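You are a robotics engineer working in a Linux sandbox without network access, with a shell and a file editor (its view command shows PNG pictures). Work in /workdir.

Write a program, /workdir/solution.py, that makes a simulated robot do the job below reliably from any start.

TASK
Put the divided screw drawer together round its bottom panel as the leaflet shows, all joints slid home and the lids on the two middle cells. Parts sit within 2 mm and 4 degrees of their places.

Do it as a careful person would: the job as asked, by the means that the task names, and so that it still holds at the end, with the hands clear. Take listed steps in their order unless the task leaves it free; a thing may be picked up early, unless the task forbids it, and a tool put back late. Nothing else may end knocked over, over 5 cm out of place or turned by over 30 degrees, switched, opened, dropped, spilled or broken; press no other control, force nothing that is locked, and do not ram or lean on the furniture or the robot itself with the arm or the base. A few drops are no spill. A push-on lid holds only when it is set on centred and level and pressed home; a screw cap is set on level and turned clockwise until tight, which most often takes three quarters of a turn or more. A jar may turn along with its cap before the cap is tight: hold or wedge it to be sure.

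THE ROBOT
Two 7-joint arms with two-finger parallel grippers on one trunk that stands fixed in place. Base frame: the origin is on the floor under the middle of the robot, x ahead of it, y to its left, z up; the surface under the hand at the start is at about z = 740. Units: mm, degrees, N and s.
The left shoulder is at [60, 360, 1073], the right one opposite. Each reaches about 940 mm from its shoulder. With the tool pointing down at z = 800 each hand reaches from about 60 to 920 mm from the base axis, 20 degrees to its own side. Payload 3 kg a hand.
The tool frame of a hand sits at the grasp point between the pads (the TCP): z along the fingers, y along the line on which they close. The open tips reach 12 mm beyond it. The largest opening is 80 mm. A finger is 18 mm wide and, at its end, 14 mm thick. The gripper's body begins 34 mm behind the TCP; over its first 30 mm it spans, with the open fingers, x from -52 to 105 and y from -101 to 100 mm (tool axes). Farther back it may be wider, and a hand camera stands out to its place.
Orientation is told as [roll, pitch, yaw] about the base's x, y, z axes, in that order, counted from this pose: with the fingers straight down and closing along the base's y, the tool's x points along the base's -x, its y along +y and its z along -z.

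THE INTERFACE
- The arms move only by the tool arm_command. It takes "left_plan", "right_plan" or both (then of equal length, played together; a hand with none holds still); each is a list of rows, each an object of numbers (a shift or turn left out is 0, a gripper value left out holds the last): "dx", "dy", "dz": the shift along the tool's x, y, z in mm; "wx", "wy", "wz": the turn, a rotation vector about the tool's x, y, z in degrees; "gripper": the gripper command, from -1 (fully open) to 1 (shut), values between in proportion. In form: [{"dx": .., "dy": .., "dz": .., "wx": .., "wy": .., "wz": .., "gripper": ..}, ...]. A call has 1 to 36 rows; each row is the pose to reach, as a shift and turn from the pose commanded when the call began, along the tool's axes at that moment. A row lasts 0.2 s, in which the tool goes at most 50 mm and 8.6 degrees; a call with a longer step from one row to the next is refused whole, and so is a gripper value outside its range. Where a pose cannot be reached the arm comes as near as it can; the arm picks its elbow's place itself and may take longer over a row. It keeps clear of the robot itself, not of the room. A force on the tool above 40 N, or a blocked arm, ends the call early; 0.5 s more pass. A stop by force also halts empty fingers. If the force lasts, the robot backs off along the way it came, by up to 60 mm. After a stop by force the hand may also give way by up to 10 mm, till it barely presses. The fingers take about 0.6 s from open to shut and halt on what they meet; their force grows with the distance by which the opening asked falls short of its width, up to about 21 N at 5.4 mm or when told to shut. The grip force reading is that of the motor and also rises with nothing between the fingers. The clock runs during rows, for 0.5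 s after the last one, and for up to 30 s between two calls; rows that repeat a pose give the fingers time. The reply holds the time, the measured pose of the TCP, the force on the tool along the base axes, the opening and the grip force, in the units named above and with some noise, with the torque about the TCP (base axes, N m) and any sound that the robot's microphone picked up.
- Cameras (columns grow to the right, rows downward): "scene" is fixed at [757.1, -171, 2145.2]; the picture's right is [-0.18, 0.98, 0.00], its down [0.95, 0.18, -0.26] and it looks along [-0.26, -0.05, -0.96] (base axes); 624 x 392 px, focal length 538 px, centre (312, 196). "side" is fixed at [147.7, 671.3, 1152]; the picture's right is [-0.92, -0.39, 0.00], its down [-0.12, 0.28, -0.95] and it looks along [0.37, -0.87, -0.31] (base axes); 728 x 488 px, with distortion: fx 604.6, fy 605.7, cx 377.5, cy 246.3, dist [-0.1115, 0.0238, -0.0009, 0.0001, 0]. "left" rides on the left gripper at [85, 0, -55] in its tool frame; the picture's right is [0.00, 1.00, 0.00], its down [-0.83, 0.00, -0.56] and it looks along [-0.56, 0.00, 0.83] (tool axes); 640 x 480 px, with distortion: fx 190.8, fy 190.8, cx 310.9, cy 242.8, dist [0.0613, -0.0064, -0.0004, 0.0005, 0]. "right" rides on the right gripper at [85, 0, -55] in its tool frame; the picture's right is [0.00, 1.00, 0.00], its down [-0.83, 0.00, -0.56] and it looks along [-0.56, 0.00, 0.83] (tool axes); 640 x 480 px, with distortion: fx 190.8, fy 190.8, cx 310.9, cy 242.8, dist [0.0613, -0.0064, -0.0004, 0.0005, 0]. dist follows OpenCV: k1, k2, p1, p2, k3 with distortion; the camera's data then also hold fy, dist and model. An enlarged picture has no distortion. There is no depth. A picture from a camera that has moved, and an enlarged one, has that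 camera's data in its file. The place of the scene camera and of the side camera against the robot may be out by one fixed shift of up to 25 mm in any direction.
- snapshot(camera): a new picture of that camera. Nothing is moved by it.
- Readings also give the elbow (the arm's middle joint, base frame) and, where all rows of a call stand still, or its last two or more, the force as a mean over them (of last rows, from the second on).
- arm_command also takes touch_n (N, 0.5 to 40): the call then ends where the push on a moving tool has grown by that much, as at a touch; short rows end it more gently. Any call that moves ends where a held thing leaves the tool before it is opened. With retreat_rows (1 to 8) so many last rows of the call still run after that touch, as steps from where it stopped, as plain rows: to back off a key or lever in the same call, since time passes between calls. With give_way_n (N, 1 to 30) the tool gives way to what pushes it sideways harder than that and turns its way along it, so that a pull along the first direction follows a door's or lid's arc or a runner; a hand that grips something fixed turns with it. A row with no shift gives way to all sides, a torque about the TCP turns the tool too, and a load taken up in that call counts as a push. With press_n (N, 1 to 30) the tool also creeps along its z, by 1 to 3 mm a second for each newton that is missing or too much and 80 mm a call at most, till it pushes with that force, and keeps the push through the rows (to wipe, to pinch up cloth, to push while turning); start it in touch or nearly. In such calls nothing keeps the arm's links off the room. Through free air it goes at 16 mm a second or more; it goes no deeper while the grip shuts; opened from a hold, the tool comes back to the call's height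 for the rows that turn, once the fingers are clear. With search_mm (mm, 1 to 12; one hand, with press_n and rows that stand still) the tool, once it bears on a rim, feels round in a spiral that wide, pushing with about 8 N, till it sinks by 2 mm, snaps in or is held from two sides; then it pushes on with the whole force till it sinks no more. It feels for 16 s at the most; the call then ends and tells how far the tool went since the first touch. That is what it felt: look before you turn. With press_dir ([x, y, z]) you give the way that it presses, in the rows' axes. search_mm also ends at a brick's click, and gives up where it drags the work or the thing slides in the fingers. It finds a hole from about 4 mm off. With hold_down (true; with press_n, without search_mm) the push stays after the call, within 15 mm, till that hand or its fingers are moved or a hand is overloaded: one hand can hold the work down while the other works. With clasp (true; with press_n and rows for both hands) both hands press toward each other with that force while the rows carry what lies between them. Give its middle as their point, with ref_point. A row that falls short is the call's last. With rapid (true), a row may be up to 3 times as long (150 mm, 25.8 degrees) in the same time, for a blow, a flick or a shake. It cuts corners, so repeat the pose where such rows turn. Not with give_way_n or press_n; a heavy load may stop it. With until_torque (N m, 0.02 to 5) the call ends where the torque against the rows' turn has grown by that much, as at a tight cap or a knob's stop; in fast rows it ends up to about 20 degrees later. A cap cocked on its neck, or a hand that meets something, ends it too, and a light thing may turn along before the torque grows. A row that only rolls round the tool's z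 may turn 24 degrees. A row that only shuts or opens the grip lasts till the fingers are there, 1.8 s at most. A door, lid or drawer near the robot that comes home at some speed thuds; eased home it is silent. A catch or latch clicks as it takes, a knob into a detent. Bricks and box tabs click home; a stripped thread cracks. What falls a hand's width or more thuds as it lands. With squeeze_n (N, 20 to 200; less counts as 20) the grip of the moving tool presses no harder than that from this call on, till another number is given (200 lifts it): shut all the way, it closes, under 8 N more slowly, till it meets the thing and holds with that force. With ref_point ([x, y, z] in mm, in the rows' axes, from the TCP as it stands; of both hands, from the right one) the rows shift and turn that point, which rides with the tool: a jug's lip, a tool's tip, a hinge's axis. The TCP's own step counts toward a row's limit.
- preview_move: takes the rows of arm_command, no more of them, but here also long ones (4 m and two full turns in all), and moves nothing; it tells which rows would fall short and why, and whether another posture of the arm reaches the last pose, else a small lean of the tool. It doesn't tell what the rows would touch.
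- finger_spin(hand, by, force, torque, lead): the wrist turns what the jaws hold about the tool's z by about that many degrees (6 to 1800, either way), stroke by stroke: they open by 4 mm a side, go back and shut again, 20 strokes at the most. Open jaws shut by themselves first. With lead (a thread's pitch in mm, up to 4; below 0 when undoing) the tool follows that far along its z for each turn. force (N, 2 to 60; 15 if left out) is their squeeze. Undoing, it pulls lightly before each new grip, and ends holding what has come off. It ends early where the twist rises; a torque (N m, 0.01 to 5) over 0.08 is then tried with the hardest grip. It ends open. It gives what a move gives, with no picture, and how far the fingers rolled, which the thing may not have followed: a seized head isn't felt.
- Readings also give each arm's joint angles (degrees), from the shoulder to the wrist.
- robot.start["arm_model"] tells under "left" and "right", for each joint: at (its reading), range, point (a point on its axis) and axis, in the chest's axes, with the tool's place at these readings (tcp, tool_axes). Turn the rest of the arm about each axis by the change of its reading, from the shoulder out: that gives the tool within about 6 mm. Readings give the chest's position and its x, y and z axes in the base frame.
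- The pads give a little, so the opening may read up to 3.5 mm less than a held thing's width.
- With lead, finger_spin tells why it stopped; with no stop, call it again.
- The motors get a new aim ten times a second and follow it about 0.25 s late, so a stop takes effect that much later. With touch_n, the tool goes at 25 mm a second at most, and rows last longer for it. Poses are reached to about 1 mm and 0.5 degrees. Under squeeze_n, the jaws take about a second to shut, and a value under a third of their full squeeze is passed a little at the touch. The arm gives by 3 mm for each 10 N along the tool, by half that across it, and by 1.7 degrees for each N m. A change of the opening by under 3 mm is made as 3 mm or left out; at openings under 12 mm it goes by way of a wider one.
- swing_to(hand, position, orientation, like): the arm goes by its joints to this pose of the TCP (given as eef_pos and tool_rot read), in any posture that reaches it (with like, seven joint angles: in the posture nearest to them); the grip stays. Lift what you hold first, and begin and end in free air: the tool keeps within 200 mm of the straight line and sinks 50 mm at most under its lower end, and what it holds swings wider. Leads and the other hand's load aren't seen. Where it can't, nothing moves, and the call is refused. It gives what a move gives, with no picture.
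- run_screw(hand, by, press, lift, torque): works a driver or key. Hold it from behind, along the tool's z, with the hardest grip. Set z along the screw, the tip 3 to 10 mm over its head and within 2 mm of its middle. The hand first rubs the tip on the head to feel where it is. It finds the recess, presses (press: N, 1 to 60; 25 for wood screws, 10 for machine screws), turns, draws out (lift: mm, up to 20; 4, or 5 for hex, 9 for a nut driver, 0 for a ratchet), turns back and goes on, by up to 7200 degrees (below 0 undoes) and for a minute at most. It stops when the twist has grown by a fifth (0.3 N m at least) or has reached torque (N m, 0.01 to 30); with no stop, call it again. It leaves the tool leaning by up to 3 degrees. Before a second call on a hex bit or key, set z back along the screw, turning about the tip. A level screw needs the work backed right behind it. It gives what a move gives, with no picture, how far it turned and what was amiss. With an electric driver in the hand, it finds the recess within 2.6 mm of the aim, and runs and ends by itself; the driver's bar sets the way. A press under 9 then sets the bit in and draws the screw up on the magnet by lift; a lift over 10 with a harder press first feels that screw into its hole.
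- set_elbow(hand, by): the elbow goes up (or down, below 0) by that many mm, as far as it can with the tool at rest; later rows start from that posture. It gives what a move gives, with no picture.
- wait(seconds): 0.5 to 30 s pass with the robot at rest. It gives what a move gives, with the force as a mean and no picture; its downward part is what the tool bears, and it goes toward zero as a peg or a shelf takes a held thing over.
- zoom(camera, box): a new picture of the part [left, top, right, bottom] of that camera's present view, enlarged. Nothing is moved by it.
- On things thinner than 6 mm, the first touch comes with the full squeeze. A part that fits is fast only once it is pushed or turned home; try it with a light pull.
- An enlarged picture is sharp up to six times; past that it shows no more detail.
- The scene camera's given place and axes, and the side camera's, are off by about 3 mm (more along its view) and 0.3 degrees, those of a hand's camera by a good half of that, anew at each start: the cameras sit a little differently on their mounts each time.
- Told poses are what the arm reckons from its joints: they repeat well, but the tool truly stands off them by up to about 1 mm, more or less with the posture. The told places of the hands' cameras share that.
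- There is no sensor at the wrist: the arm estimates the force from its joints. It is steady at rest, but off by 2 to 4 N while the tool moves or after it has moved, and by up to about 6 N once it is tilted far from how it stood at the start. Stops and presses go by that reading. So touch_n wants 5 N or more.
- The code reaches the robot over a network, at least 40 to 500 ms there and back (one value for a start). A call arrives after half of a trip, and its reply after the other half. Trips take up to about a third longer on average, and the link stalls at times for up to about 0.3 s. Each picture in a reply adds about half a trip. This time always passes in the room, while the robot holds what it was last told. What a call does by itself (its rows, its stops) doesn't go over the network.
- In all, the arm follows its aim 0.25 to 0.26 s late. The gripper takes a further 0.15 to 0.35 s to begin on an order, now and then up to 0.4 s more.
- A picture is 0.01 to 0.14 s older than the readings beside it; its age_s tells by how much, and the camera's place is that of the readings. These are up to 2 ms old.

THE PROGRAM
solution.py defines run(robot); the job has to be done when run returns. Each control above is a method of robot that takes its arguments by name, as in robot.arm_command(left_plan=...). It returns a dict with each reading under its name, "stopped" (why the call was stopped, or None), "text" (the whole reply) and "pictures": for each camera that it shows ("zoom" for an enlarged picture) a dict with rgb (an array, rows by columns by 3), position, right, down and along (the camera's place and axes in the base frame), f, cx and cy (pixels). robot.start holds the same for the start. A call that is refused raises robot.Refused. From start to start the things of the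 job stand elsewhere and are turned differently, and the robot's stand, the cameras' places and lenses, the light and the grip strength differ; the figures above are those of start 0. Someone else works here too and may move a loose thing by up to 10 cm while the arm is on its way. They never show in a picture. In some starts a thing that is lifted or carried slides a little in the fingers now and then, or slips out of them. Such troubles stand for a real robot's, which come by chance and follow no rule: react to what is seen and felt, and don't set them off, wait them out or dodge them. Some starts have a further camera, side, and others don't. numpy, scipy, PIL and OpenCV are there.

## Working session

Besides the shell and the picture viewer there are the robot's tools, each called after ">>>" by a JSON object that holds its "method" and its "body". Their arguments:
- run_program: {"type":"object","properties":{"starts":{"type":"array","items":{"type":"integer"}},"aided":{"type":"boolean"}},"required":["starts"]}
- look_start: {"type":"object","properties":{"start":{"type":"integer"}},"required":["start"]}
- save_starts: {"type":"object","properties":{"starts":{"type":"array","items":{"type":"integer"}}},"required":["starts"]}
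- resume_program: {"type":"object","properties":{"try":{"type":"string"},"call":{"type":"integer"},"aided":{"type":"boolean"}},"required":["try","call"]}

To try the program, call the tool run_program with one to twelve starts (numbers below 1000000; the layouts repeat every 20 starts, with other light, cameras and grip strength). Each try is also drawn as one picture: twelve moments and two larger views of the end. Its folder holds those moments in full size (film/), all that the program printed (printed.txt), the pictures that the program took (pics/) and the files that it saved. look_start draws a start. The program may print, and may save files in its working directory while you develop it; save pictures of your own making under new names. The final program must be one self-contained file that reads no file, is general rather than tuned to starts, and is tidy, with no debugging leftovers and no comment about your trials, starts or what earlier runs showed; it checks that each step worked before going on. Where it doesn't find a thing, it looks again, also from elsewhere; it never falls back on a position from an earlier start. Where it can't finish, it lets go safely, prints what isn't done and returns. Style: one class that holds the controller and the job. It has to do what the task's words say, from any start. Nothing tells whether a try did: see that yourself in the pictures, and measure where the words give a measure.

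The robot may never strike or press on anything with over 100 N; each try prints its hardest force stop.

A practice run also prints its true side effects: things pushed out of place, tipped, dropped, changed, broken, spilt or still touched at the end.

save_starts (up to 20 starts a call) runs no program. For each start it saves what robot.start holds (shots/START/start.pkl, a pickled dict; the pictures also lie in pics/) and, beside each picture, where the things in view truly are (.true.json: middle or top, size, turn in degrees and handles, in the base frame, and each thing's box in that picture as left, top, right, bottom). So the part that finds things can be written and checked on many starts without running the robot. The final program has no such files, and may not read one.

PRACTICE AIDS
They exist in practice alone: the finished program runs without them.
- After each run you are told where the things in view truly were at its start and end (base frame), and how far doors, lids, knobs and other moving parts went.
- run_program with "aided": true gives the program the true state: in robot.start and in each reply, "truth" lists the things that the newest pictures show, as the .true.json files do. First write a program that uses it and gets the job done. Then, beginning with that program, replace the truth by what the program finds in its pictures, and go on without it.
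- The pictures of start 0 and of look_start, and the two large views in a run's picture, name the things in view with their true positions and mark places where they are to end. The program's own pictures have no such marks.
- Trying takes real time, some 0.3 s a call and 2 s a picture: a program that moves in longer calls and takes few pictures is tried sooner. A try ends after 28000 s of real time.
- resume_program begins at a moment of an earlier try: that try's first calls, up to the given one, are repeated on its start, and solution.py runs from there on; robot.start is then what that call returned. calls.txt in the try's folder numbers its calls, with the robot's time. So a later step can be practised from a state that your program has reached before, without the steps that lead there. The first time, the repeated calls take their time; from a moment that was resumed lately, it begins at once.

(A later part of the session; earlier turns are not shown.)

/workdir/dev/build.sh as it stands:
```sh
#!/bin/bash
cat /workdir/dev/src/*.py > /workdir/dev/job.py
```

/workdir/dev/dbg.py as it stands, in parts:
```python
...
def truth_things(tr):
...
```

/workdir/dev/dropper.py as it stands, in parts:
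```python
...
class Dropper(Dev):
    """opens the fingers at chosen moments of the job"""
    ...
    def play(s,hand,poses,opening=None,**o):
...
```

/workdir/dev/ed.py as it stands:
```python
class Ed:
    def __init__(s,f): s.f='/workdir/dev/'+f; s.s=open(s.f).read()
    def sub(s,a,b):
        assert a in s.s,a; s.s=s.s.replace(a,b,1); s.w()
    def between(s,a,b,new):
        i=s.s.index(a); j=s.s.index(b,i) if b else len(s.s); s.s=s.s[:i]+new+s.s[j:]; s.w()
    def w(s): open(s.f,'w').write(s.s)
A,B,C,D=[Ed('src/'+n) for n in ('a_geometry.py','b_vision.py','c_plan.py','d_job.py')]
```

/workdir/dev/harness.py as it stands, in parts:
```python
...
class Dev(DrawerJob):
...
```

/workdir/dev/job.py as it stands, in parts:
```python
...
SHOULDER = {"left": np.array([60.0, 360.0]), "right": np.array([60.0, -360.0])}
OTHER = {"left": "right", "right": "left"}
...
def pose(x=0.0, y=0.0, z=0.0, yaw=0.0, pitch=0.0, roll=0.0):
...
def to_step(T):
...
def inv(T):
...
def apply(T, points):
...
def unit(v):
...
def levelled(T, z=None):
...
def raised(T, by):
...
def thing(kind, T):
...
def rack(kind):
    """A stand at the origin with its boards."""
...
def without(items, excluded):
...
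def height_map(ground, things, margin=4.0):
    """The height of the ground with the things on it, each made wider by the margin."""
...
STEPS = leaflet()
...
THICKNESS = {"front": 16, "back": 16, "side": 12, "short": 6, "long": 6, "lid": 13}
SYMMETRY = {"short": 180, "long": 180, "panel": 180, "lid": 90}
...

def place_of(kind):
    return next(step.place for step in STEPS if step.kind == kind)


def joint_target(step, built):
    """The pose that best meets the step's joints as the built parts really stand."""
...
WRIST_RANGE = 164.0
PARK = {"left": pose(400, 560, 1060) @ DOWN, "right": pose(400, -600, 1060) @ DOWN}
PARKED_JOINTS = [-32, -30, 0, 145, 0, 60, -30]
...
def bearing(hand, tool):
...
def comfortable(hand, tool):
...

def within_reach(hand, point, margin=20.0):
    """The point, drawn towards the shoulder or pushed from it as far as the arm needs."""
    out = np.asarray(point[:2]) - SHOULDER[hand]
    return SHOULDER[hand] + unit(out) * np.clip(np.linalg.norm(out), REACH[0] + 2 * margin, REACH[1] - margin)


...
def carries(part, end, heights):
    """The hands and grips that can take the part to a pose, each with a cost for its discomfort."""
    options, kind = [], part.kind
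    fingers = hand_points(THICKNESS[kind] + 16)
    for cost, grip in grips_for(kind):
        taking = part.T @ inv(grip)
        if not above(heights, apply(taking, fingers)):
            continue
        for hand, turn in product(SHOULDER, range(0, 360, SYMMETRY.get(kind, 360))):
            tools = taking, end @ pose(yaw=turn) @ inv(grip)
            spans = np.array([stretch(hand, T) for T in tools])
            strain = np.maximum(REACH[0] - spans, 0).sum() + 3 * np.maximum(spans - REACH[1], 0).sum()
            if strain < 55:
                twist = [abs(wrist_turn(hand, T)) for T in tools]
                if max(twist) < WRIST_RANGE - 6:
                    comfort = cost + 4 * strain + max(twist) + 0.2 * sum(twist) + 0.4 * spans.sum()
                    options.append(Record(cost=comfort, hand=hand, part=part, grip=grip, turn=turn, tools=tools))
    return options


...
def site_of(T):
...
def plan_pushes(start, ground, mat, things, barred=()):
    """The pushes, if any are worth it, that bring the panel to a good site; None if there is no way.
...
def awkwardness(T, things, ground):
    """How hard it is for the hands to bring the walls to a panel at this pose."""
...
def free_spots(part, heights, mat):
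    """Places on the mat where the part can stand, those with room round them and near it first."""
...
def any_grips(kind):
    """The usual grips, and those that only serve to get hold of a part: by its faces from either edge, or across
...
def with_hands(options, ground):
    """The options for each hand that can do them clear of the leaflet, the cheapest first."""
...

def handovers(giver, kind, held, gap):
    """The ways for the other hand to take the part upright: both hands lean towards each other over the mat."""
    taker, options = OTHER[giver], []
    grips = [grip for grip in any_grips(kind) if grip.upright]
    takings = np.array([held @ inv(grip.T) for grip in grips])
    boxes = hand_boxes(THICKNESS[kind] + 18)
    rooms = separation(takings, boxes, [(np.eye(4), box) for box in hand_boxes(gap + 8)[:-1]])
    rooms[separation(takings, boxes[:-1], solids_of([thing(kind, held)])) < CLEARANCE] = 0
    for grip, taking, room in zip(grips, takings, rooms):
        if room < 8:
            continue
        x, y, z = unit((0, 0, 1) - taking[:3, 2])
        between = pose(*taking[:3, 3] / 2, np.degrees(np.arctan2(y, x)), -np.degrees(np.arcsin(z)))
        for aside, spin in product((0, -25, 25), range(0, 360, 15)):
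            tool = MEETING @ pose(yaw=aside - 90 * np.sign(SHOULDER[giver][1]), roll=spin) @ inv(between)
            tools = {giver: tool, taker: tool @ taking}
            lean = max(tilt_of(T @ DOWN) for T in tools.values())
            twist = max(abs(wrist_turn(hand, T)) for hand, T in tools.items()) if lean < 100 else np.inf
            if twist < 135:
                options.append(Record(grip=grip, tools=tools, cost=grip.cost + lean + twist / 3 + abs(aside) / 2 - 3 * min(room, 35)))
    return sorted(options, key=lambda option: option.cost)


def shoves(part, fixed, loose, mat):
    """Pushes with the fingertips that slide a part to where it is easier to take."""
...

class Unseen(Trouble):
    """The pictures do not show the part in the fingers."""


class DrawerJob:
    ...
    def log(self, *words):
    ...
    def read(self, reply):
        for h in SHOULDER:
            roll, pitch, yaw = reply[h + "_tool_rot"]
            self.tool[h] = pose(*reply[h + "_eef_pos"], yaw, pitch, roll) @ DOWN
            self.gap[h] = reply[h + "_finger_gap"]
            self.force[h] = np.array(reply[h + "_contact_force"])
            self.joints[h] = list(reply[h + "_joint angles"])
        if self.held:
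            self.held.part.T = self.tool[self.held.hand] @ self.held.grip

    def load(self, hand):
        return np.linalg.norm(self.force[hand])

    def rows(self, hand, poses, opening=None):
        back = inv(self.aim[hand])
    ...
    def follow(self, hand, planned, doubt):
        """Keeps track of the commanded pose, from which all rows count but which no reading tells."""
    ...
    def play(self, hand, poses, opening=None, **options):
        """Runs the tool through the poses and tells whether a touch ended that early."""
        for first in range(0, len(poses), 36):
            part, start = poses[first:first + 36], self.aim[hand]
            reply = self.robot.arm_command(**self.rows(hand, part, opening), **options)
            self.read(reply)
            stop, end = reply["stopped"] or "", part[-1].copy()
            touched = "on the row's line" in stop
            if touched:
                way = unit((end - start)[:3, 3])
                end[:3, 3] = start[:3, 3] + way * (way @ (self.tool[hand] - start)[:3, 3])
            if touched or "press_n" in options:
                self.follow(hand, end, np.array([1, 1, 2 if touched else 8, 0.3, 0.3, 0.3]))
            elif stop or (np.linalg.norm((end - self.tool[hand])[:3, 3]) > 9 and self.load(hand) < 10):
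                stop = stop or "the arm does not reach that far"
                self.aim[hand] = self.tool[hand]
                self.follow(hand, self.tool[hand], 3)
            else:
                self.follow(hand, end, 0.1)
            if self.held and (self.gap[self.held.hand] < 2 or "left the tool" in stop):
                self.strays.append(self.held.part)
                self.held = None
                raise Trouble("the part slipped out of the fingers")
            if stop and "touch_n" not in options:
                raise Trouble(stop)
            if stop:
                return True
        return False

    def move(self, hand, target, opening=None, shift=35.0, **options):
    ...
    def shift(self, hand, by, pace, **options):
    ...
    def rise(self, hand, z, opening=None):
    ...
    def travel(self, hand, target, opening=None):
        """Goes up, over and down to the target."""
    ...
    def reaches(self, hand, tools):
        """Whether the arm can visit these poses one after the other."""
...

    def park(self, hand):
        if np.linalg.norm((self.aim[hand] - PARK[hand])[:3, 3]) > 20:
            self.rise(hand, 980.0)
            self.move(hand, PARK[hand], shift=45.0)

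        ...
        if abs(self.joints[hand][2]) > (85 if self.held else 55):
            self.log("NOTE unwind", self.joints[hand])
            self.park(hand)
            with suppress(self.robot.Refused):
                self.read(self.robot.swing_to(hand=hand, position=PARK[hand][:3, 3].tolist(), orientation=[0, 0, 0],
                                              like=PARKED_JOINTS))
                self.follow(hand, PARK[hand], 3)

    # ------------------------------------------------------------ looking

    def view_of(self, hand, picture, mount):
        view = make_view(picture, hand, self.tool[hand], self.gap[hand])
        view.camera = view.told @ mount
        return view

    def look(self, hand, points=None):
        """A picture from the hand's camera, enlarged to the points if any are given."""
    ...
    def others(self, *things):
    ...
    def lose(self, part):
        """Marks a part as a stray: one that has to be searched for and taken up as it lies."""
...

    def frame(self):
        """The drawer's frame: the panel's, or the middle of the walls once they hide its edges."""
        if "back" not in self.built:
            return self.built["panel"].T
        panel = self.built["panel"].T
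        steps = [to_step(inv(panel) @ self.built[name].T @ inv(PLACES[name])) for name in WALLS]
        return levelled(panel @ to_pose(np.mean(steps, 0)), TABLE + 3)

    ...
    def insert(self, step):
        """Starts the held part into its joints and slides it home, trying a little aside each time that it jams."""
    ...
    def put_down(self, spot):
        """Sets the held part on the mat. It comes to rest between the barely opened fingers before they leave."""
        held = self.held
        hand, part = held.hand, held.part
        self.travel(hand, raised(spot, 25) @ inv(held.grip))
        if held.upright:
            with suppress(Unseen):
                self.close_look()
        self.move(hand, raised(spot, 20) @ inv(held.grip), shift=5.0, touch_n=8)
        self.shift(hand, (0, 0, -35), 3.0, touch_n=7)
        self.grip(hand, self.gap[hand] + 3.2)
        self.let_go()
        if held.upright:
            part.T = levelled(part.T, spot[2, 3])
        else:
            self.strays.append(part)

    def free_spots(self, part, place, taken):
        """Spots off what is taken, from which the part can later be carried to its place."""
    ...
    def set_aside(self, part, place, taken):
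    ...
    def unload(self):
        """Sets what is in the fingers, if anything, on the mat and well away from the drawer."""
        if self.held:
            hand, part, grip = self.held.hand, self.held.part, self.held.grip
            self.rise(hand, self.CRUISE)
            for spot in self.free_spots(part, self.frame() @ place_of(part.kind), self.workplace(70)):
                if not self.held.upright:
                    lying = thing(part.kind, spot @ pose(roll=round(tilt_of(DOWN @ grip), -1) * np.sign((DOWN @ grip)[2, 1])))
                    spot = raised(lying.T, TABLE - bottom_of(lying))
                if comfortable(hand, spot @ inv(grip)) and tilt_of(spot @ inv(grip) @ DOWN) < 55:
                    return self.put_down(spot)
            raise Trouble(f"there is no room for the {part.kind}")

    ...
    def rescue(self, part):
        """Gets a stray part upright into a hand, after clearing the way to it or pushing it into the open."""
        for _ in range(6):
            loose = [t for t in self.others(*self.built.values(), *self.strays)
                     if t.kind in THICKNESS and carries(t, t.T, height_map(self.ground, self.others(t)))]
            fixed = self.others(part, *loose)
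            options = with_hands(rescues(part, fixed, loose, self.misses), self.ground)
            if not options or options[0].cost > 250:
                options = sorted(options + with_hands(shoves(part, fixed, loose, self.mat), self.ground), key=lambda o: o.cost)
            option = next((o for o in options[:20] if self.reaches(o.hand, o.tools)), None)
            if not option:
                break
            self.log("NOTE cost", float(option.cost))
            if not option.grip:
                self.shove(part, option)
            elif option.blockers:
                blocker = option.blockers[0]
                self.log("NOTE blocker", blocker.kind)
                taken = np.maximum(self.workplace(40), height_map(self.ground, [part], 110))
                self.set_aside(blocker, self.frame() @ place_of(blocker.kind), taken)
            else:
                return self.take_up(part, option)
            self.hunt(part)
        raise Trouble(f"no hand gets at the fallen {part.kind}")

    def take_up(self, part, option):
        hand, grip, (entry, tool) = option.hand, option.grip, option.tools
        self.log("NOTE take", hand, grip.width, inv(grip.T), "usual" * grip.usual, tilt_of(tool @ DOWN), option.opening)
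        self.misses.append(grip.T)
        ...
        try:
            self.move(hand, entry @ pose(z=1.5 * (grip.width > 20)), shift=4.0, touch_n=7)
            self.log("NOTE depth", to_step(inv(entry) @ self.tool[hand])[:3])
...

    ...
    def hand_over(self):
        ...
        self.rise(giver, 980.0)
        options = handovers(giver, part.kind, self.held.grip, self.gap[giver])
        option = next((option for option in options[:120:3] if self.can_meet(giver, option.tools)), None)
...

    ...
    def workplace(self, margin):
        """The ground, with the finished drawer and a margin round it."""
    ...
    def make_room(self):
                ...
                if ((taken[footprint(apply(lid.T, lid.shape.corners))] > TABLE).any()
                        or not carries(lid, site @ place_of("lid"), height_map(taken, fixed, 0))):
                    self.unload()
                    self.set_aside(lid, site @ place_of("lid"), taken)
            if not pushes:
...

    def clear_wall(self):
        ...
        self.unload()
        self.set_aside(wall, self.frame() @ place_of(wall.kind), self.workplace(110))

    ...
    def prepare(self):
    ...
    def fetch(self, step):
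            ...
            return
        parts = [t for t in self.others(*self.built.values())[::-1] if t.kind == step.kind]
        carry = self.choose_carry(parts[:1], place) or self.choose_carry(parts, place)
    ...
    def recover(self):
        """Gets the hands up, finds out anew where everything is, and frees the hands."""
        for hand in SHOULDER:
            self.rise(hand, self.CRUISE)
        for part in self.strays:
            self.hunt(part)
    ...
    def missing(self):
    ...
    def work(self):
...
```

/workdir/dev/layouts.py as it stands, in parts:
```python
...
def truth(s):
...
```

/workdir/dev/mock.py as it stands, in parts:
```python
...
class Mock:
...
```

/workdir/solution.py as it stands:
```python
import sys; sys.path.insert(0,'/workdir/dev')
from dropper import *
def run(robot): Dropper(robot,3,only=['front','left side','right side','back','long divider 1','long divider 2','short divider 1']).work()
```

```bash
cd /workdir/dev && cat > t29.py <<'E'
from mock import *
import time
def world(L):
    m=Mock.__new__(Mock); tr=truth(L); W=truth_things(tr)
    for k in RACKS:
        st=[t for t in W if t.kind==k]
        if not st:
            b=[t for t in W if t.kind=='front'][0]; st=[thing(k,levelled(b.T@pose(0,-29),752))]; W+=st
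        G=[thing(t.kind,levelled(st[0].T,0)@t.T) for t in rack(k)]
        W=[t for t in W if t.kind not in [g.kind for g in G]]+G
    for t in W:
        if t.kind=='lid': t.T[2,3]=752.5
    lf=[t for t in tr if 'leaflet' in t['name']]
    ground=np.full(MAP_SHAPE,TABLE,np.float32)
    if lf:
        T=pose(*lf[0]['centre'][:2],740,lf[0]['yaw']+90); q=apply(inv(T),np.dstack([MAP_POINTS,np.zeros(MAP_SHAPE)]))
        ground=(TABLE+2.2*np.maximum(q[...,0]+96,0)*(np.abs(q[...,1])<215)).astype(np.float32)
    mat=(MAP_POINTS[...,0]>180)&(MAP_POINTS[...,0]<950)&(MAP_POINTS[...,1]>-800)&(MAP_POINTS[...,1]<480)
    return W,ground,mat
if __name__=='__main__':
  out={}
  for L in range(20):
    W,ground,mat=world(L); P=[t for t in W if t.kind=='panel'][0]; lids=[t for t in W if t.kind=='lid']; fixed=without(W,[P]+lids)
    pushes=plan_pushes(P.T,ground,mat,fixed)
    site=pushes[-1].panels[-1] if pushes else P.T
    site=min((site,site@pose(yaw=180)),key=lambda T:awkwardness(T,fixed,ground)); left=list(fixed); res=[]
    for st in STEPS[:-2]:
        parts=[t for t in left[::-1] if t.kind==st.kind]
        o=carries(parts[0],site@st.place,height_map(ground,without(left,parts[:1]))) or sum((carries(p,site@st.place,height_map(ground,without(left,[p]))) for p in parts),[])
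        if o: b=min(o,key=lambda o:o.cost); left=without(left,[b.part])
        else: left=without(left,parts[:1]); res.append(st.name)
    out[L]=site; print(L,None if pushes is None else len(pushes),site_of(site).round(),res,flush=True)
  pickle.dump(out,open('sites.pkl','wb'))
E
export OMP_NUM_THREADS=1 MALLOC_MMAP_THRESHOLD_=1000000000 MALLOC_TRIM_THRESHOLD_=1000000000; time python3 t29.py
```

```text
0 0 [ 503. -127.  172.] ['right side']
1 0 [ 577. -205.  -53.] []
2 4 [ 550. -178.  -53.] []
3 2 [ 488. -185. -172.] []
4 0 [ 501. -179.   12.] []
5 0 [ 539. -165. -157.] []
6 0 [489.  31. -37.] []
7 0 [527. -54. -83.] []
8 0 [ 565. -103.  -38.] []
9 0 [ 527. -126. -161.] []
10 2 [ 405. -106.  -83.] []
11 0 [555. -24. -35.] []
12 1 [ 578. -206.  -43.] []
13 3 [ 418. -100.  -98.] []
14 0 [ 568. -148.  -34.] []
15 0 [ 544. -266.  -92.] []
16 0 [ 521. -192. -135.] []
17 1 [ 505. -241.  -99.] []
18 0 [ 540. -143. -114.] []
19 0 [591. -64. -82.] []
real	0m29.161s
user	0m28.684s
sys	0m0.440s
```

```bash
cd /workdir && cat > solution.py <<'E'
import sys; sys.path.insert(0,'/workdir/dev')
from harness import *
def run(robot):
    j=Dev(robot)
    for h,p in (('right',(499,104)),('left',(499,104)),('left',(420,200)),('right',(620,-490))):
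      for tw in (-177,177):
        T=pose(*p,900,bearing(h,pose(*p))+WRIST_MIDDLE[h]+tw)@DOWN
        ok=j.reaches(h,[T]); 
        try: j.travel(h,T); j.shift(h,(0,0,-40),5.); e=''
        except Trouble as t: e=t
        print(h,p,tw,ok,to_step(inv(raised(T,-40))@j.tool[h]).round(1),np.round(j.joints[h]),e)
E
```

```text
(no output)
```

>>> {"method": "run_program", "body": {"starts": [60], "aided": true}}

```text
start 60: the program crashed; ended at 19 s after 12 calls; force stops 0; side effects: none; picture: runs/035_start60/film.png
truly, at the start (base frame, mm): drawer bottom panel middle [503.0, -127.0, 743.0], turned 172.0 degrees; walnut drawer front middle [558.0, -474.0, 784.0], turned -106.0 degrees; drawer back middle [614.0, -490.0, 784.0], turned 74.0 degrees; dovetailed drawer side middle [499.0, 104.0, 784.0], turned 109.0 degrees; long divider middle [447.0, -443.0, 771.0], turned -106.0 degrees; walnut cell lid middle [317.0, -98.0, 752.0], turned 159.0 degrees; dovetailed drawer side middle [554.0, 123.0, 784.0], turned 109.0 degrees; long divider middle [502.0, -459.0, 771.0], turned -106.0 degrees; walnut cell lid middle [347.0, -522.0, 752.0], turned 3.0 degrees; short divider middle [334.0, 48.0, 771.0], turned -71.0 degrees; short divider middle [389.0, 67.0, 771.0], turned -71.0 degrees; short divider middle [444.0, 86.0, 771.0], turned -71.0 degrees; five-slot stand middle [444.0, 86.0, 752.0], turned -71.0 degrees; screw drawer leaflet middle [800.0, -253.0, 873.0], turned -91.0 degrees; four-slot stand middle [530.0, -466.0, 752.0], turned -106.0 degrees
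truly, at the end (base frame, mm): drawer bottom panel middle [503.0, -127.0, 743.0], turned 172.0 degrees; walnut drawer front middle [558.0, -474.0, 784.0], turned -106.0 degrees; drawer back middle [614.0, -490.0, 784.0], turned 74.0 degrees; dovetailed drawer side middle [499.0, 104.0, 784.0], turned 109.0 degrees; long divider middle [447.0, -443.0, 771.0], turned -106.0 degrees; walnut cell lid middle [317.0, -98.0, 752.0], turned 159.0 degrees; dovetailed drawer side middle [554.0, 123.0, 784.0], turned 109.0 degrees; long divider middle [502.0, -459.0, 771.0], turned -106.0 degrees; walnut cell lid middle [347.0, -522.0, 752.0], turned 3.0 degrees; short divider middle [334.0, 48.0, 771.0], turned -71.0 degrees; short divider middle [389.0, 67.0, 771.0], turned -71.0 degrees; short divider middle [444.0, 86.0, 771.0], turned -71.0 degrees; five-slot stand middle [444.0, 86.0, 752.0], turned -71.0 degrees; hold-down arm middle [414.0, 598.0, 768.0], turned -90.0 degrees; hold-down arm middle [342.0, 598.0, 768.0], turned -90.0 degrees; stop block middle [486.0, 635.0, 760.0], turned -90.0 degrees
right (499, 104) -177 True [ 0.9 -1.1  0.8 -0.1  0.1 -0.2] [ 74.  36. -30. 106.  25.  44. 116.] 
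right (499, 104) 177 True [ 0.2 -0.  -0.1 -0.   0.1  0.3] [ 84.  40. -41. 106.  35.  48. 117.] 
Traceback (most recent call last):
  File "solution.py", line 8, in run
    ok=j.reaches(h,[T]);
  File "/workdir/dev/job.py", line 1262, in reaches
    self.get_ready(hand)
    ~~~~~~~~~~~~~~^^^^^^
  File "/workdir/dev/job.py", line 1280, in get_ready
    self.park(OTHER[hand])
    ~~~~~~~~~^^^^^^^^^^^^^
  File "/workdir/dev/job.py", line 1276, in park
    self.move(hand, PARK[hand], shift=45.0)
    ~~~~~~~~~^^^^^^^^^^^^^^^^^^^^^^^^^^^^^^
  File "/workdir/dev/job.py", line 1240, in move
    return self.play(hand, straight(hand, self.aim[hand], target, shift, 7.5), opening, **options)
           ~~~~~~~~~^^^^^^^^^^^^^^^^^^^^^^^^^^^^^^^^^^^^^^^^^^^^^^^^^^^^^^^^^^^^^^^^^^^^^^^^^^^^^^
  File "/workdir/dev/job.py", line 1234, in play
    raise Trouble(stop)
job.Trouble: the arm does not reach that far
```

```bash
cd /workdir/dev && python3 - <<'E'
from ed import *
D.sub('''class Unseen(Trouble):''','''class Stuck(Trouble):
    """The arm fell short of a pose."""


class Unseen(Trouble):''')
D.sub('''            elif stop or (np.linalg.norm((end - self.tool[hand])[:3, 3]) > 9 and self.load(hand) < 10):
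                stop = stop or "the arm does not reach that far"
                self.aim[hand] = self.tool[hand]
''','''            elif stop or short:
                self.aim[hand] = self.tool[hand]
''')
D.sub('''            touched = "on the row's line" in stop
''','''            touched = "on the row's line" in stop
            short = not stop and np.abs(to_step(inv(end) @ self.tool[hand])).max() > 9 and self.load(hand) < 10
''')
D.sub('''            if stop and "touch_n" not in options:
''','''            if short:
                raise Stuck("the arm does not reach that far")
            if stop and "touch_n" not in options:
''')
D.between("    def park(self, hand):","    # ------------------------------------------------------------ looking",'''    def parked(self, hand):
        return np.abs(to_step(inv(PARK[hand]) @ self.tool[hand])).max() < 20

    def park(self, hand):
        """Takes the hand out of the way, and unwinds the arm there if its many turns have twisted it."""
        if not self.parked(hand):
            self.rise(hand, 980.0)
            with suppress(Stuck):
                self.move(hand, PARK[hand], shift=45.0)
        if not self.parked(hand) or abs(self.joints[hand][2]) > 40:
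            self.log("NOTE unwind", self.joints[hand])
            with suppress(self.robot.Refused):
                self.read(self.robot.swing_to(hand=hand, position=PARK[hand][:3, 3].tolist(), orientation=[0, 0, 0],
                                              like=PARKED_JOINTS))
                self.follow(hand, PARK[hand], 3)

    def get_ready(self, hand):
        self.park(OTHER[hand])
        if abs(self.joints[hand][2]) > (85 if self.held else 55):
            self.park(hand)

''')
D.sub('''        """Gets the hands up, finds out anew where everything is, and frees the hands."""
        for hand in SHOULDER:
            self.rise(hand, self.CRUISE)
''','''        """Gets the hands clear, finds out anew where everything is, and frees the hands."""
        for hand in sorted(SHOULDER, key=lambda hand: -self.tool[hand][2, 3]):
            self.park(hand)
''')
C.sub("                if max(twist) < WRIST_RANGE - 6:","                if twist[0] < WRIST_RANGE + 6 and twist[1] < WRIST_RANGE - 6:")
C.sub('''def within_reach(''','''def turns_for(hand, kind, grip, place):
    """The turns with which a hand can comfortably bring a part in that grip to its place."""
    return [turn for turn in range(0, 360, SYMMETRY.get(kind, 360)) if comfortable(hand, place @ pose(yaw=turn) @ inv(grip))]


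def within_reach(''')
C.sub('''def place_of(kind):
    return next(step.place for step in STEPS if step.kind == kind)


''','')
C.sub('''def handovers(giver, kind, held, gap):''','''def detour(hand, kind, grips, place):
    """The cost of having to set a part down once more, because none of these grips takes it to its place."""
    return 0 if any(grip.usual and turns_for(hand, kind, grip.T, place) for grip in grips) else 90


def handovers(giver, kind, held, gap, place):''')
C.sub('''        x, y, z = unit((0, 0, 1) - taking[:3, 2])
''','''        cost = grip.cost + detour(taker, kind, [grip], place) - 3 * min(room, 35)
        x, y, z = unit((0, 0, 1) - taking[:3, 2])
''')
C.sub("cost=grip.cost + lean + twist / 3 + abs(aside) / 2 - 3 * min(room, 35)))","cost=cost + lean + twist / 3 + abs(aside) / 2))")
D.sub("handovers(giver, part.kind, self.held.grip, self.gap[giver])","handovers(giver, part.kind, self.held.grip, self.gap[giver], self.place_for(part))")
D.sub('''    def frame(self):''','''    def place_for(self, part, frame=None):
        """Where the next part of this kind belongs."""
        place = next(step.place for step in self.missing() + STEPS if step.kind == part.kind)
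        return (self.frame() if frame is None else frame) @ place

    def frame(self):''')
D.sub("self.free_spots(part, self.frame() @ place_of(part.kind), self.workplace(70))","self.free_spots(part, self.place_for(part), self.workplace(70))")
D.sub("self.set_aside(blocker, self.frame() @ place_of(blocker.kind), taken)","self.set_aside(blocker, self.place_for(blocker), taken)")
D.sub("self.set_aside(wall, self.frame() @ place_of(wall.kind), self.workplace(110))","self.set_aside(wall, self.place_for(wall), self.workplace(110))")
D.sub('''carries(lid, site @ place_of("lid"), height_map''','''carries(lid, self.place_for(lid, site), height_map''')
D.sub('''self.set_aside(lid, site @ place_of("lid"), taken)''','''self.set_aside(lid, self.place_for(lid, site), taken)''')
D.sub('''            if not options or options[0].cost > 250:
                options = sorted(options + with_hands(shoves(part, fixed, loose, self.mat), self.ground), key=lambda o: o.cost)
''','''            awkward = not options or options[0].cost > 250
            for o in options:
                hand, grips = (o.hand, [o.grip]) if o.grip.upright else (OTHER[o.hand], any_grips(part.kind))
                o.cost += detour(hand, part.kind, grips, self.place_for(part))
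            if awkward:
                options += with_hands(shoves(part, fixed, loose, self.mat), self.ground)
            options.sort(key=lambda o: o.cost)
''')
D.between('''        if self.held:
            tool = place @ pose(yaw=self.held.turn)''','''        parts = [t for t in self.others(*self.built.values())[::-1]''','''        if self.held:
            hand, grip = self.held.hand, self.held.grip
            for self.held.turn in turns_for(hand, step.kind, grip, place):
                if self.reaches(hand, [place @ pose(yaw=self.held.turn) @ inv(grip)]):
                    return
            self.unload()
''')
D.sub('''            self.move(hand, entry @ pose(z=1.5 * (grip.width > 20)), shift=4.0, touch_n=7)''',
'''            deeper = 0 if grip.width < 20 else 1.5 if THICKNESS[part.kind] < 10 else -1.5
            self.move(hand, entry @ pose(z=deeper), shift=4.0, touch_n=7)''')
E
./build.sh; grep -n "place_of" job.py; sed -n '/def play/,/def move/p' src/d_job.py
```

```text
    def play(self, hand, poses, opening=None, **options):
        """Runs the tool through the poses and tells whether a touch ended that early."""
        for first in range(0, len(poses), 36):
            part, start = poses[first:first + 36], self.aim[hand]
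            reply = self.robot.arm_command(**self.rows(hand, part, opening), **options)
            self.read(reply)
            stop, end = reply["stopped"] or "", part[-1].copy()
            touched = "on the row's line" in stop
            short = not stop and np.abs(to_step(inv(end) @ self.tool[hand])).max() > 9 and self.load(hand) < 10
            if touched:
                way = unit((end - start)[:3, 3])
                end[:3, 3] = start[:3, 3] + way * (way @ (self.tool[hand] - start)[:3, 3])
            if touched or "press_n" in options:
                self.follow(hand, end, np.array([1, 1, 2 if touched else 8, 0.3, 0.3, 0.3]))
            elif stop or short:
                self.aim[hand] = self.tool[hand]
                self.follow(hand, self.tool[hand], 3)
            else:
                self.follow(hand, end, 0.1)
            if self.held and (self.gap[self.held.hand] < 2 or "left the tool" in stop):
                self.strays.append(self.held.part)
                self.held = None
                raise Trouble("the part slipped out of the fingers")
            if short:
                raise Stuck("the arm does not reach that far")
            if stop and "touch_n" not in options:
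                raise Trouble(stop)
            if stop:
                return True
        return False

    def move(self, hand, target, opening=None, shift=35.0, **options):
```

```bash
cd /workdir/dev && python3 - <<'E'
from ed import *
D.sub('''            for self.held.turn in turns_for(hand, step.kind, grip, place):
                if self.reaches(hand, [place @ pose(yaw=self.held.turn) @ inv(grip)]):
                    return
''','''            for turn in turns_for(hand, step.kind, grip, place):
                if self.reaches(hand, [place @ pose(yaw=turn) @ inv(grip)]):
                    self.held.turn = turn
                    return
''')
D.sub('''        """Sets the held part on the mat. It comes to rest between the barely opened fingers before they leave."""''',
'''        """Sets the held part on the mat. A wall easily tips inwards over its rabbet, so the inner finger stays by it
        until it has come to rest."""''')
D.sub('''        self.grip(hand, self.gap[hand] + 3.2)
''','''        self.play(hand, [pose(*-1.1 * part.T[:3, 1]) @ self.aim[hand]] * 4, self.gap[hand] + 3.2)
''')
D.sub('''            if touched or "press_n" in options:
                self.follow(hand, end, np.array([1, 1, 2 if touched else 8, 0.3, 0.3, 0.3]))
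''','''                self.follow(hand, end, np.array([1, 1, 2, 0.3, 0.3, 0.3]))
''')
E
./build.sh; cat > ../solution.py <<'E'
import sys; sys.path.insert(0,'/workdir/dev')
from dropper import *
def run(robot):
    s=Dropper(robot,0); s.prepare(); res=[]
    for k in range(9):
        try:
            part=[t for t in s.things if t.kind=='side'][-1]
            s.set_aside(part,part.T,s.workplace(15)); s.rise('left',980); s.rise('right',980); s.look('left'); s.look('right')
            t=min([t for t in s.truth if 'drawer side' in t['name']],key=lambda t:np.linalg.norm(t['centre']-part.T[:3,3])); res.append(t.get('tilt'))
            if t.get('tilt')>5: s.lose(part); s.recover(); s.rescue(part); s.unload()
        except Trouble as e:
            res.append(str(e)[:20]); s.recover()
            while s.strays: s.rescue(s.strays[0]); s.unload()
    print(res)
E
```

```text
(no output)
```

>>> {"method": "run_program", "body": {"starts": [60,61], "aided": true}}

```text
start 60: the program ran to its end; ended at 510 s after 268 calls; force stops 0; side effects: none; picture: runs/036_start60/film.png
truly, at the start (base frame, mm): drawer bottom panel middle [503.0, -127.0, 743.0], turned 172.0 degrees; walnut drawer front middle [558.0, -474.0, 784.0], turned -106.0 degrees; drawer back middle [614.0, -490.0, 784.0], turned 74.0 degrees; dovetailed drawer side middle [499.0, 104.0, 784.0], turned 109.0 degrees; long divider middle [447.0, -443.0, 771.0], turned -106.0 degrees; walnut cell lid middle [317.0, -98.0, 752.0], turned 159.0 degrees; dovetailed drawer side middle [554.0, 123.0, 784.0], turned 109.0 degrees; long divider middle [502.0, -459.0, 771.0], turned -106.0 degrees; walnut cell lid middle [347.0, -522.0, 752.0], turned 3.0 degrees; short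 divider middle [334.0, 48.0, 771.0], turned -71.0 degrees; short divider middle [389.0, 67.0, 771.0], turned -71.0 degrees; short divider middle [444.0, 86.0, 771.0], turned -71.0 degrees; five-slot stand middle [444.0, 86.0, 752.0], turned -71.0 degrees; screw drawer leaflet middle [800.0, -253.0, 873.0], turned -91.0 degrees; four-slot stand middle [530.0, -466.0, 752.0], turned -106.0 degrees
truly, at the end (base frame, mm): drawer bottom panel middle [503.0, -127.0, 743.0], turned 172.0 degrees; walnut drawer front middle [558.0, -474.0, 784.0], turned -106.0 degrees; drawer back middle [614.0, -490.0, 784.0], turned 74.0 degrees; dovetailed drawer side middle [499.0, 104.0, 784.0], turned 109.0 degrees; long divider middle [447.0, -443.0, 771.0], turned -106.0 degrees; walnut cell lid middle [317.0, -98.0, 752.0], turned 159.0 degrees; dovetailed drawer side middle [481.0, 280.0, 776.0], turned 179.0 degrees; long divider middle [502.0, -459.0, 771.0], turned -106.0 degrees; walnut cell lid middle [347.0, -522.0, 752.0], turned 3.0 degrees; short divider middle [334.0, 48.0, 771.0], turned -71.0 degrees; short divider middle [389.0, 67.0, 771.0], turned -71.0 degrees; short divider middle [444.0, 86.0, 771.0], turned -71.0 degrees; five-slot stand middle [444.0, 86.0, 752.0], turned -71.0 degrees; four-slot stand middle [530.0, -466.0, 752.0], turned -106.0 degrees; hold-down arm middle [414.0, 598.0, 768.0], turned -90.0 degrees; clamp board middle [450.0, 605.0, 747.0], turned -90.0 degrees
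[90, 0, 0, 0, 0, 0, 0, 0, 0]

start 61: the program ran to its end; ended at 500 s after 266 calls; force stops 0; side effects: none; picture: runs/036_start61/film.png
truly, at the start (base frame, mm): drawer bottom panel middle [577.0, -205.0, 743.0], turned 127.0 degrees; walnut drawer front middle [561.0, -596.0, 784.0], turned -102.0 degrees; drawer back middle [618.0, -608.0, 784.0], turned 78.0 degrees; dovetailed drawer side middle [528.0, 80.0, 784.0], turned 89.0 degrees; long divider middle [448.0, -571.0, 771.0], turned -102.0 degrees; walnut cell lid middle [376.0, -195.0, 752.0], turned 13.0 degrees; dovetailed drawer side middle [586.0, 79.0, 784.0], turned 89.0 degrees; long divider middle [505.0, -584.0, 771.0], turned -102.0 degrees; walnut cell lid middle [456.0, -392.0, 752.0], turned -35.0 degrees; short divider middle [354.0, 82.0, 771.0], turned -91.0 degrees; short divider middle [412.0, 81.0, 771.0], turned -91.0 degrees; short divider middle [470.0, 80.0, 771.0], turned -91.0 degrees; five-slot stand middle [470.0, 80.0, 752.0], turned -91.0 degrees; screw drawer leaflet middle [866.0, -161.0, 873.0], turned -93.0 degrees; four-slot stand middle [533.0, -590.0, 752.0], turned -102.0 degrees
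truly, at the end (base frame, mm): drawer bottom panel middle [577.0, -205.0, 743.0], turned 127.0 degrees; walnut drawer front middle [561.0, -596.0, 784.0], turned -102.0 degrees; drawer back middle [618.0, -608.0, 784.0], turned 78.0 degrees; dovetailed drawer side middle [528.0, 80.0, 784.0], turned 89.0 degrees; long divider middle [448.0, -571.0, 771.0], turned -102.0 degrees; walnut cell lid middle [376.0, -195.0, 752.0], turned 13.0 degrees; dovetailed drawer side middle [481.0, 259.0, 776.0], turned -179.0 degrees; long divider middle [505.0, -584.0, 771.0], turned -102.0 degrees; walnut cell lid middle [456.0, -392.0, 752.0], turned -35.0 degrees; short divider middle [354.0, 82.0, 771.0], turned -91.0 degrees; short divider middle [412.0, 81.0, 771.0], turned -91.0 degrees; short divider middle [470.0, 80.0, 771.0], turned -91.0 degrees; five-slot stand middle [470.0, 80.0, 752.0], turned -91.0 degrees; four-slot stand middle [533.0, -590.0, 752.0], turned -102.0 degrees; hold-down arm middle [464.0, 599.0, 768.0], turned -90.0 degrees; hold-down arm middle [392.0, 599.0, 768.0], turned -90.0 degrees
[0, 0, 0, 0, 90, 0, 0, 0, 0]
```

```bash
cd /workdir && for r in runs/036_start60 runs/036_start61; do echo $r; grep -B3 -A1 "g 14\.[0-9] " $r/log.txt | grep -v "^miss\|^--" | sed -E 's/J \[.*//; s/ +/ /g; s/, / /g; s/arm_c //' | awk '{printf "%s%s",$0,(NR%2?" || ":"\n")}' | sed -E 's/ t[0-9]+//g' | sed -n '1,6p' | cut -c1-220; done
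```

```text
runs/036_start60
 #49 l [657.7 167.9 802.0] [0.1 -0.5 -71.2] F [-0.2 0.8 0.6] T [-0.11 0.04 0.01] g 11.8  ||  #50 l [657.9 168.9 801.9] [-0.1 -0.7 -71.2] F [-1.1 0.0 0.0] T [-0.11 -0.12 0.02] g 14.7 
 #101 r [511.3 281.2 803.7] [0.0 0.3 179.4] F [1.0 0.1 0.6] T [-0.06 0.24 0.19] g 11.8  ||  #102 r [511.2 281.2 803.7] [0.0 0.3 179.4] F [1.3 -0.3 0.9] T [-0.04 0.3 0.18] g 14.7 
 #120 l [469.8 279.7 802.8] [0.1 -0.8 -0.7] F [0.3 1.2 2.7] T [-0.19 0.2 -0.07] g 11.8  ||  #121 l [470.6 280.6 802.8] [0.1 -0.8 -0.7] F [0.1 1.5 1.9] T [-0.16 0.12 -0.07] g 14.7 
 #140 l [471.0 280.1 801.7] [0.0 -0.9 -0.9] F [0.4 0.3 2.3] T [-0.2 0.39 -0.04] g 11.8  ||  #141 l [470.9 281.5 801.8] [0.0 -0.9 -0.9] F [0.3 -0.8 0.4] T [-0.02 0.12 0.0] g 14.7 
 #160 l [471.0 280.0 803.5] [-0.1 -1.2 -1.3] F [0.3 1.3 0.1] T [-0.12 0.16 -0.01] g 11.8  ||  #161 l [470.6 281.5 803.2] [-0.1 -1.2 -1.3] F [0.7 1.6 0.6] T [-0.21 0.06 0.02] g 14.7 
 #180 l [472.1 280.3 801.6] [0.3 -0.6 -1.1] F [-1.2 1.9 1.7] T [-0.24 -0.14 0.13] g 11.8  ||  #181 l [470.9 281.1 801.6] [0.0 -1.0 -1.1] F [0.1 1.6 0.9] T [-0.21 0.14 0.0] g 14.7 
runs/036_start61
 #49 l [700.6 148.6 802.2] [0.1 -0.4 -90.8] F [1.2 -0.4 1.9] T [0.05 0.15 0.08] g 11.8  ||  #50 l [701.3 149.6 802.0] [-0.2 -0.9 -90.8] F [0.6 -1.1 1.8] T [0.1 0.11 0.11] g 14.9 
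 #69 l [701.1 149.0 801.8] [0.2 -0.6 -90.7] F [0.8 -1.0 1.3] T [0.12 -0.01 0.05] g 11.8  ||  #70 l [701.4 149.3 801.8] [0.0 -1.1 -90.7] F [0.0 -0.6 0.2] T [0.16 -0.03 -0.01] g 14.9 
 #89 l [700.4 148.5 802.6] [0.0 -0.4 -90.7] F [0.8 -2.1 1.0] T [0.34 0.08 0.0] g 11.8  ||  #90 l [701.4 148.9 802.5] [-0.2 -0.8 -90.7] F [-0.2 -1.1 1.0] T [0.14 0.02 0.01] g 14.9 
 #109 l [700.2 149.3 802.0] [0.2 -0.9 -90.7] F [-0.4 -1.1 1.1] T [0.1 -0.03 0.14] g 11.8  ||  #110 l [701.1 148.8 801.9] [0.2 -0.9 -90.7] F [-0.3 -0.6 0.4] T [0.0 0.0 0.11] g 14.9 
 #129 l [700.1 150.3 802.4] [0.1 -0.4 -90.5] F [0.2 0.1 0.9] T [0.0 -0.05 0.06] g 11.8  ||  #130 l [701.1 150.0 802.6] [-0.2 -0.8 -90.5] F [0.2 -0.5 0.5] T [0.05 -0.04 0.02] g 14.9 
 #181 r [512.7 260.3 799.9] [-0.2 -0.4 -179.4] F [0.5 -0.2 1.9] T [0.09 0.02 0.35] g 11.8  ||  #182 r [512.4 261.3 800.2] [-0.2 -0.4 -179.4] F [0.9 -0.5 2.0] T [0.15 0.1 0.31] g 14.6 
```

```bash
cd /workdir && cat > solution.py <<'E'
import sys; sys.path.insert(0,'/workdir/dev')
from dropper import *
def run(robot): Dropper(robot,3,modes=('lift','carry','above')).work()
E
```

```text
(no output)
```

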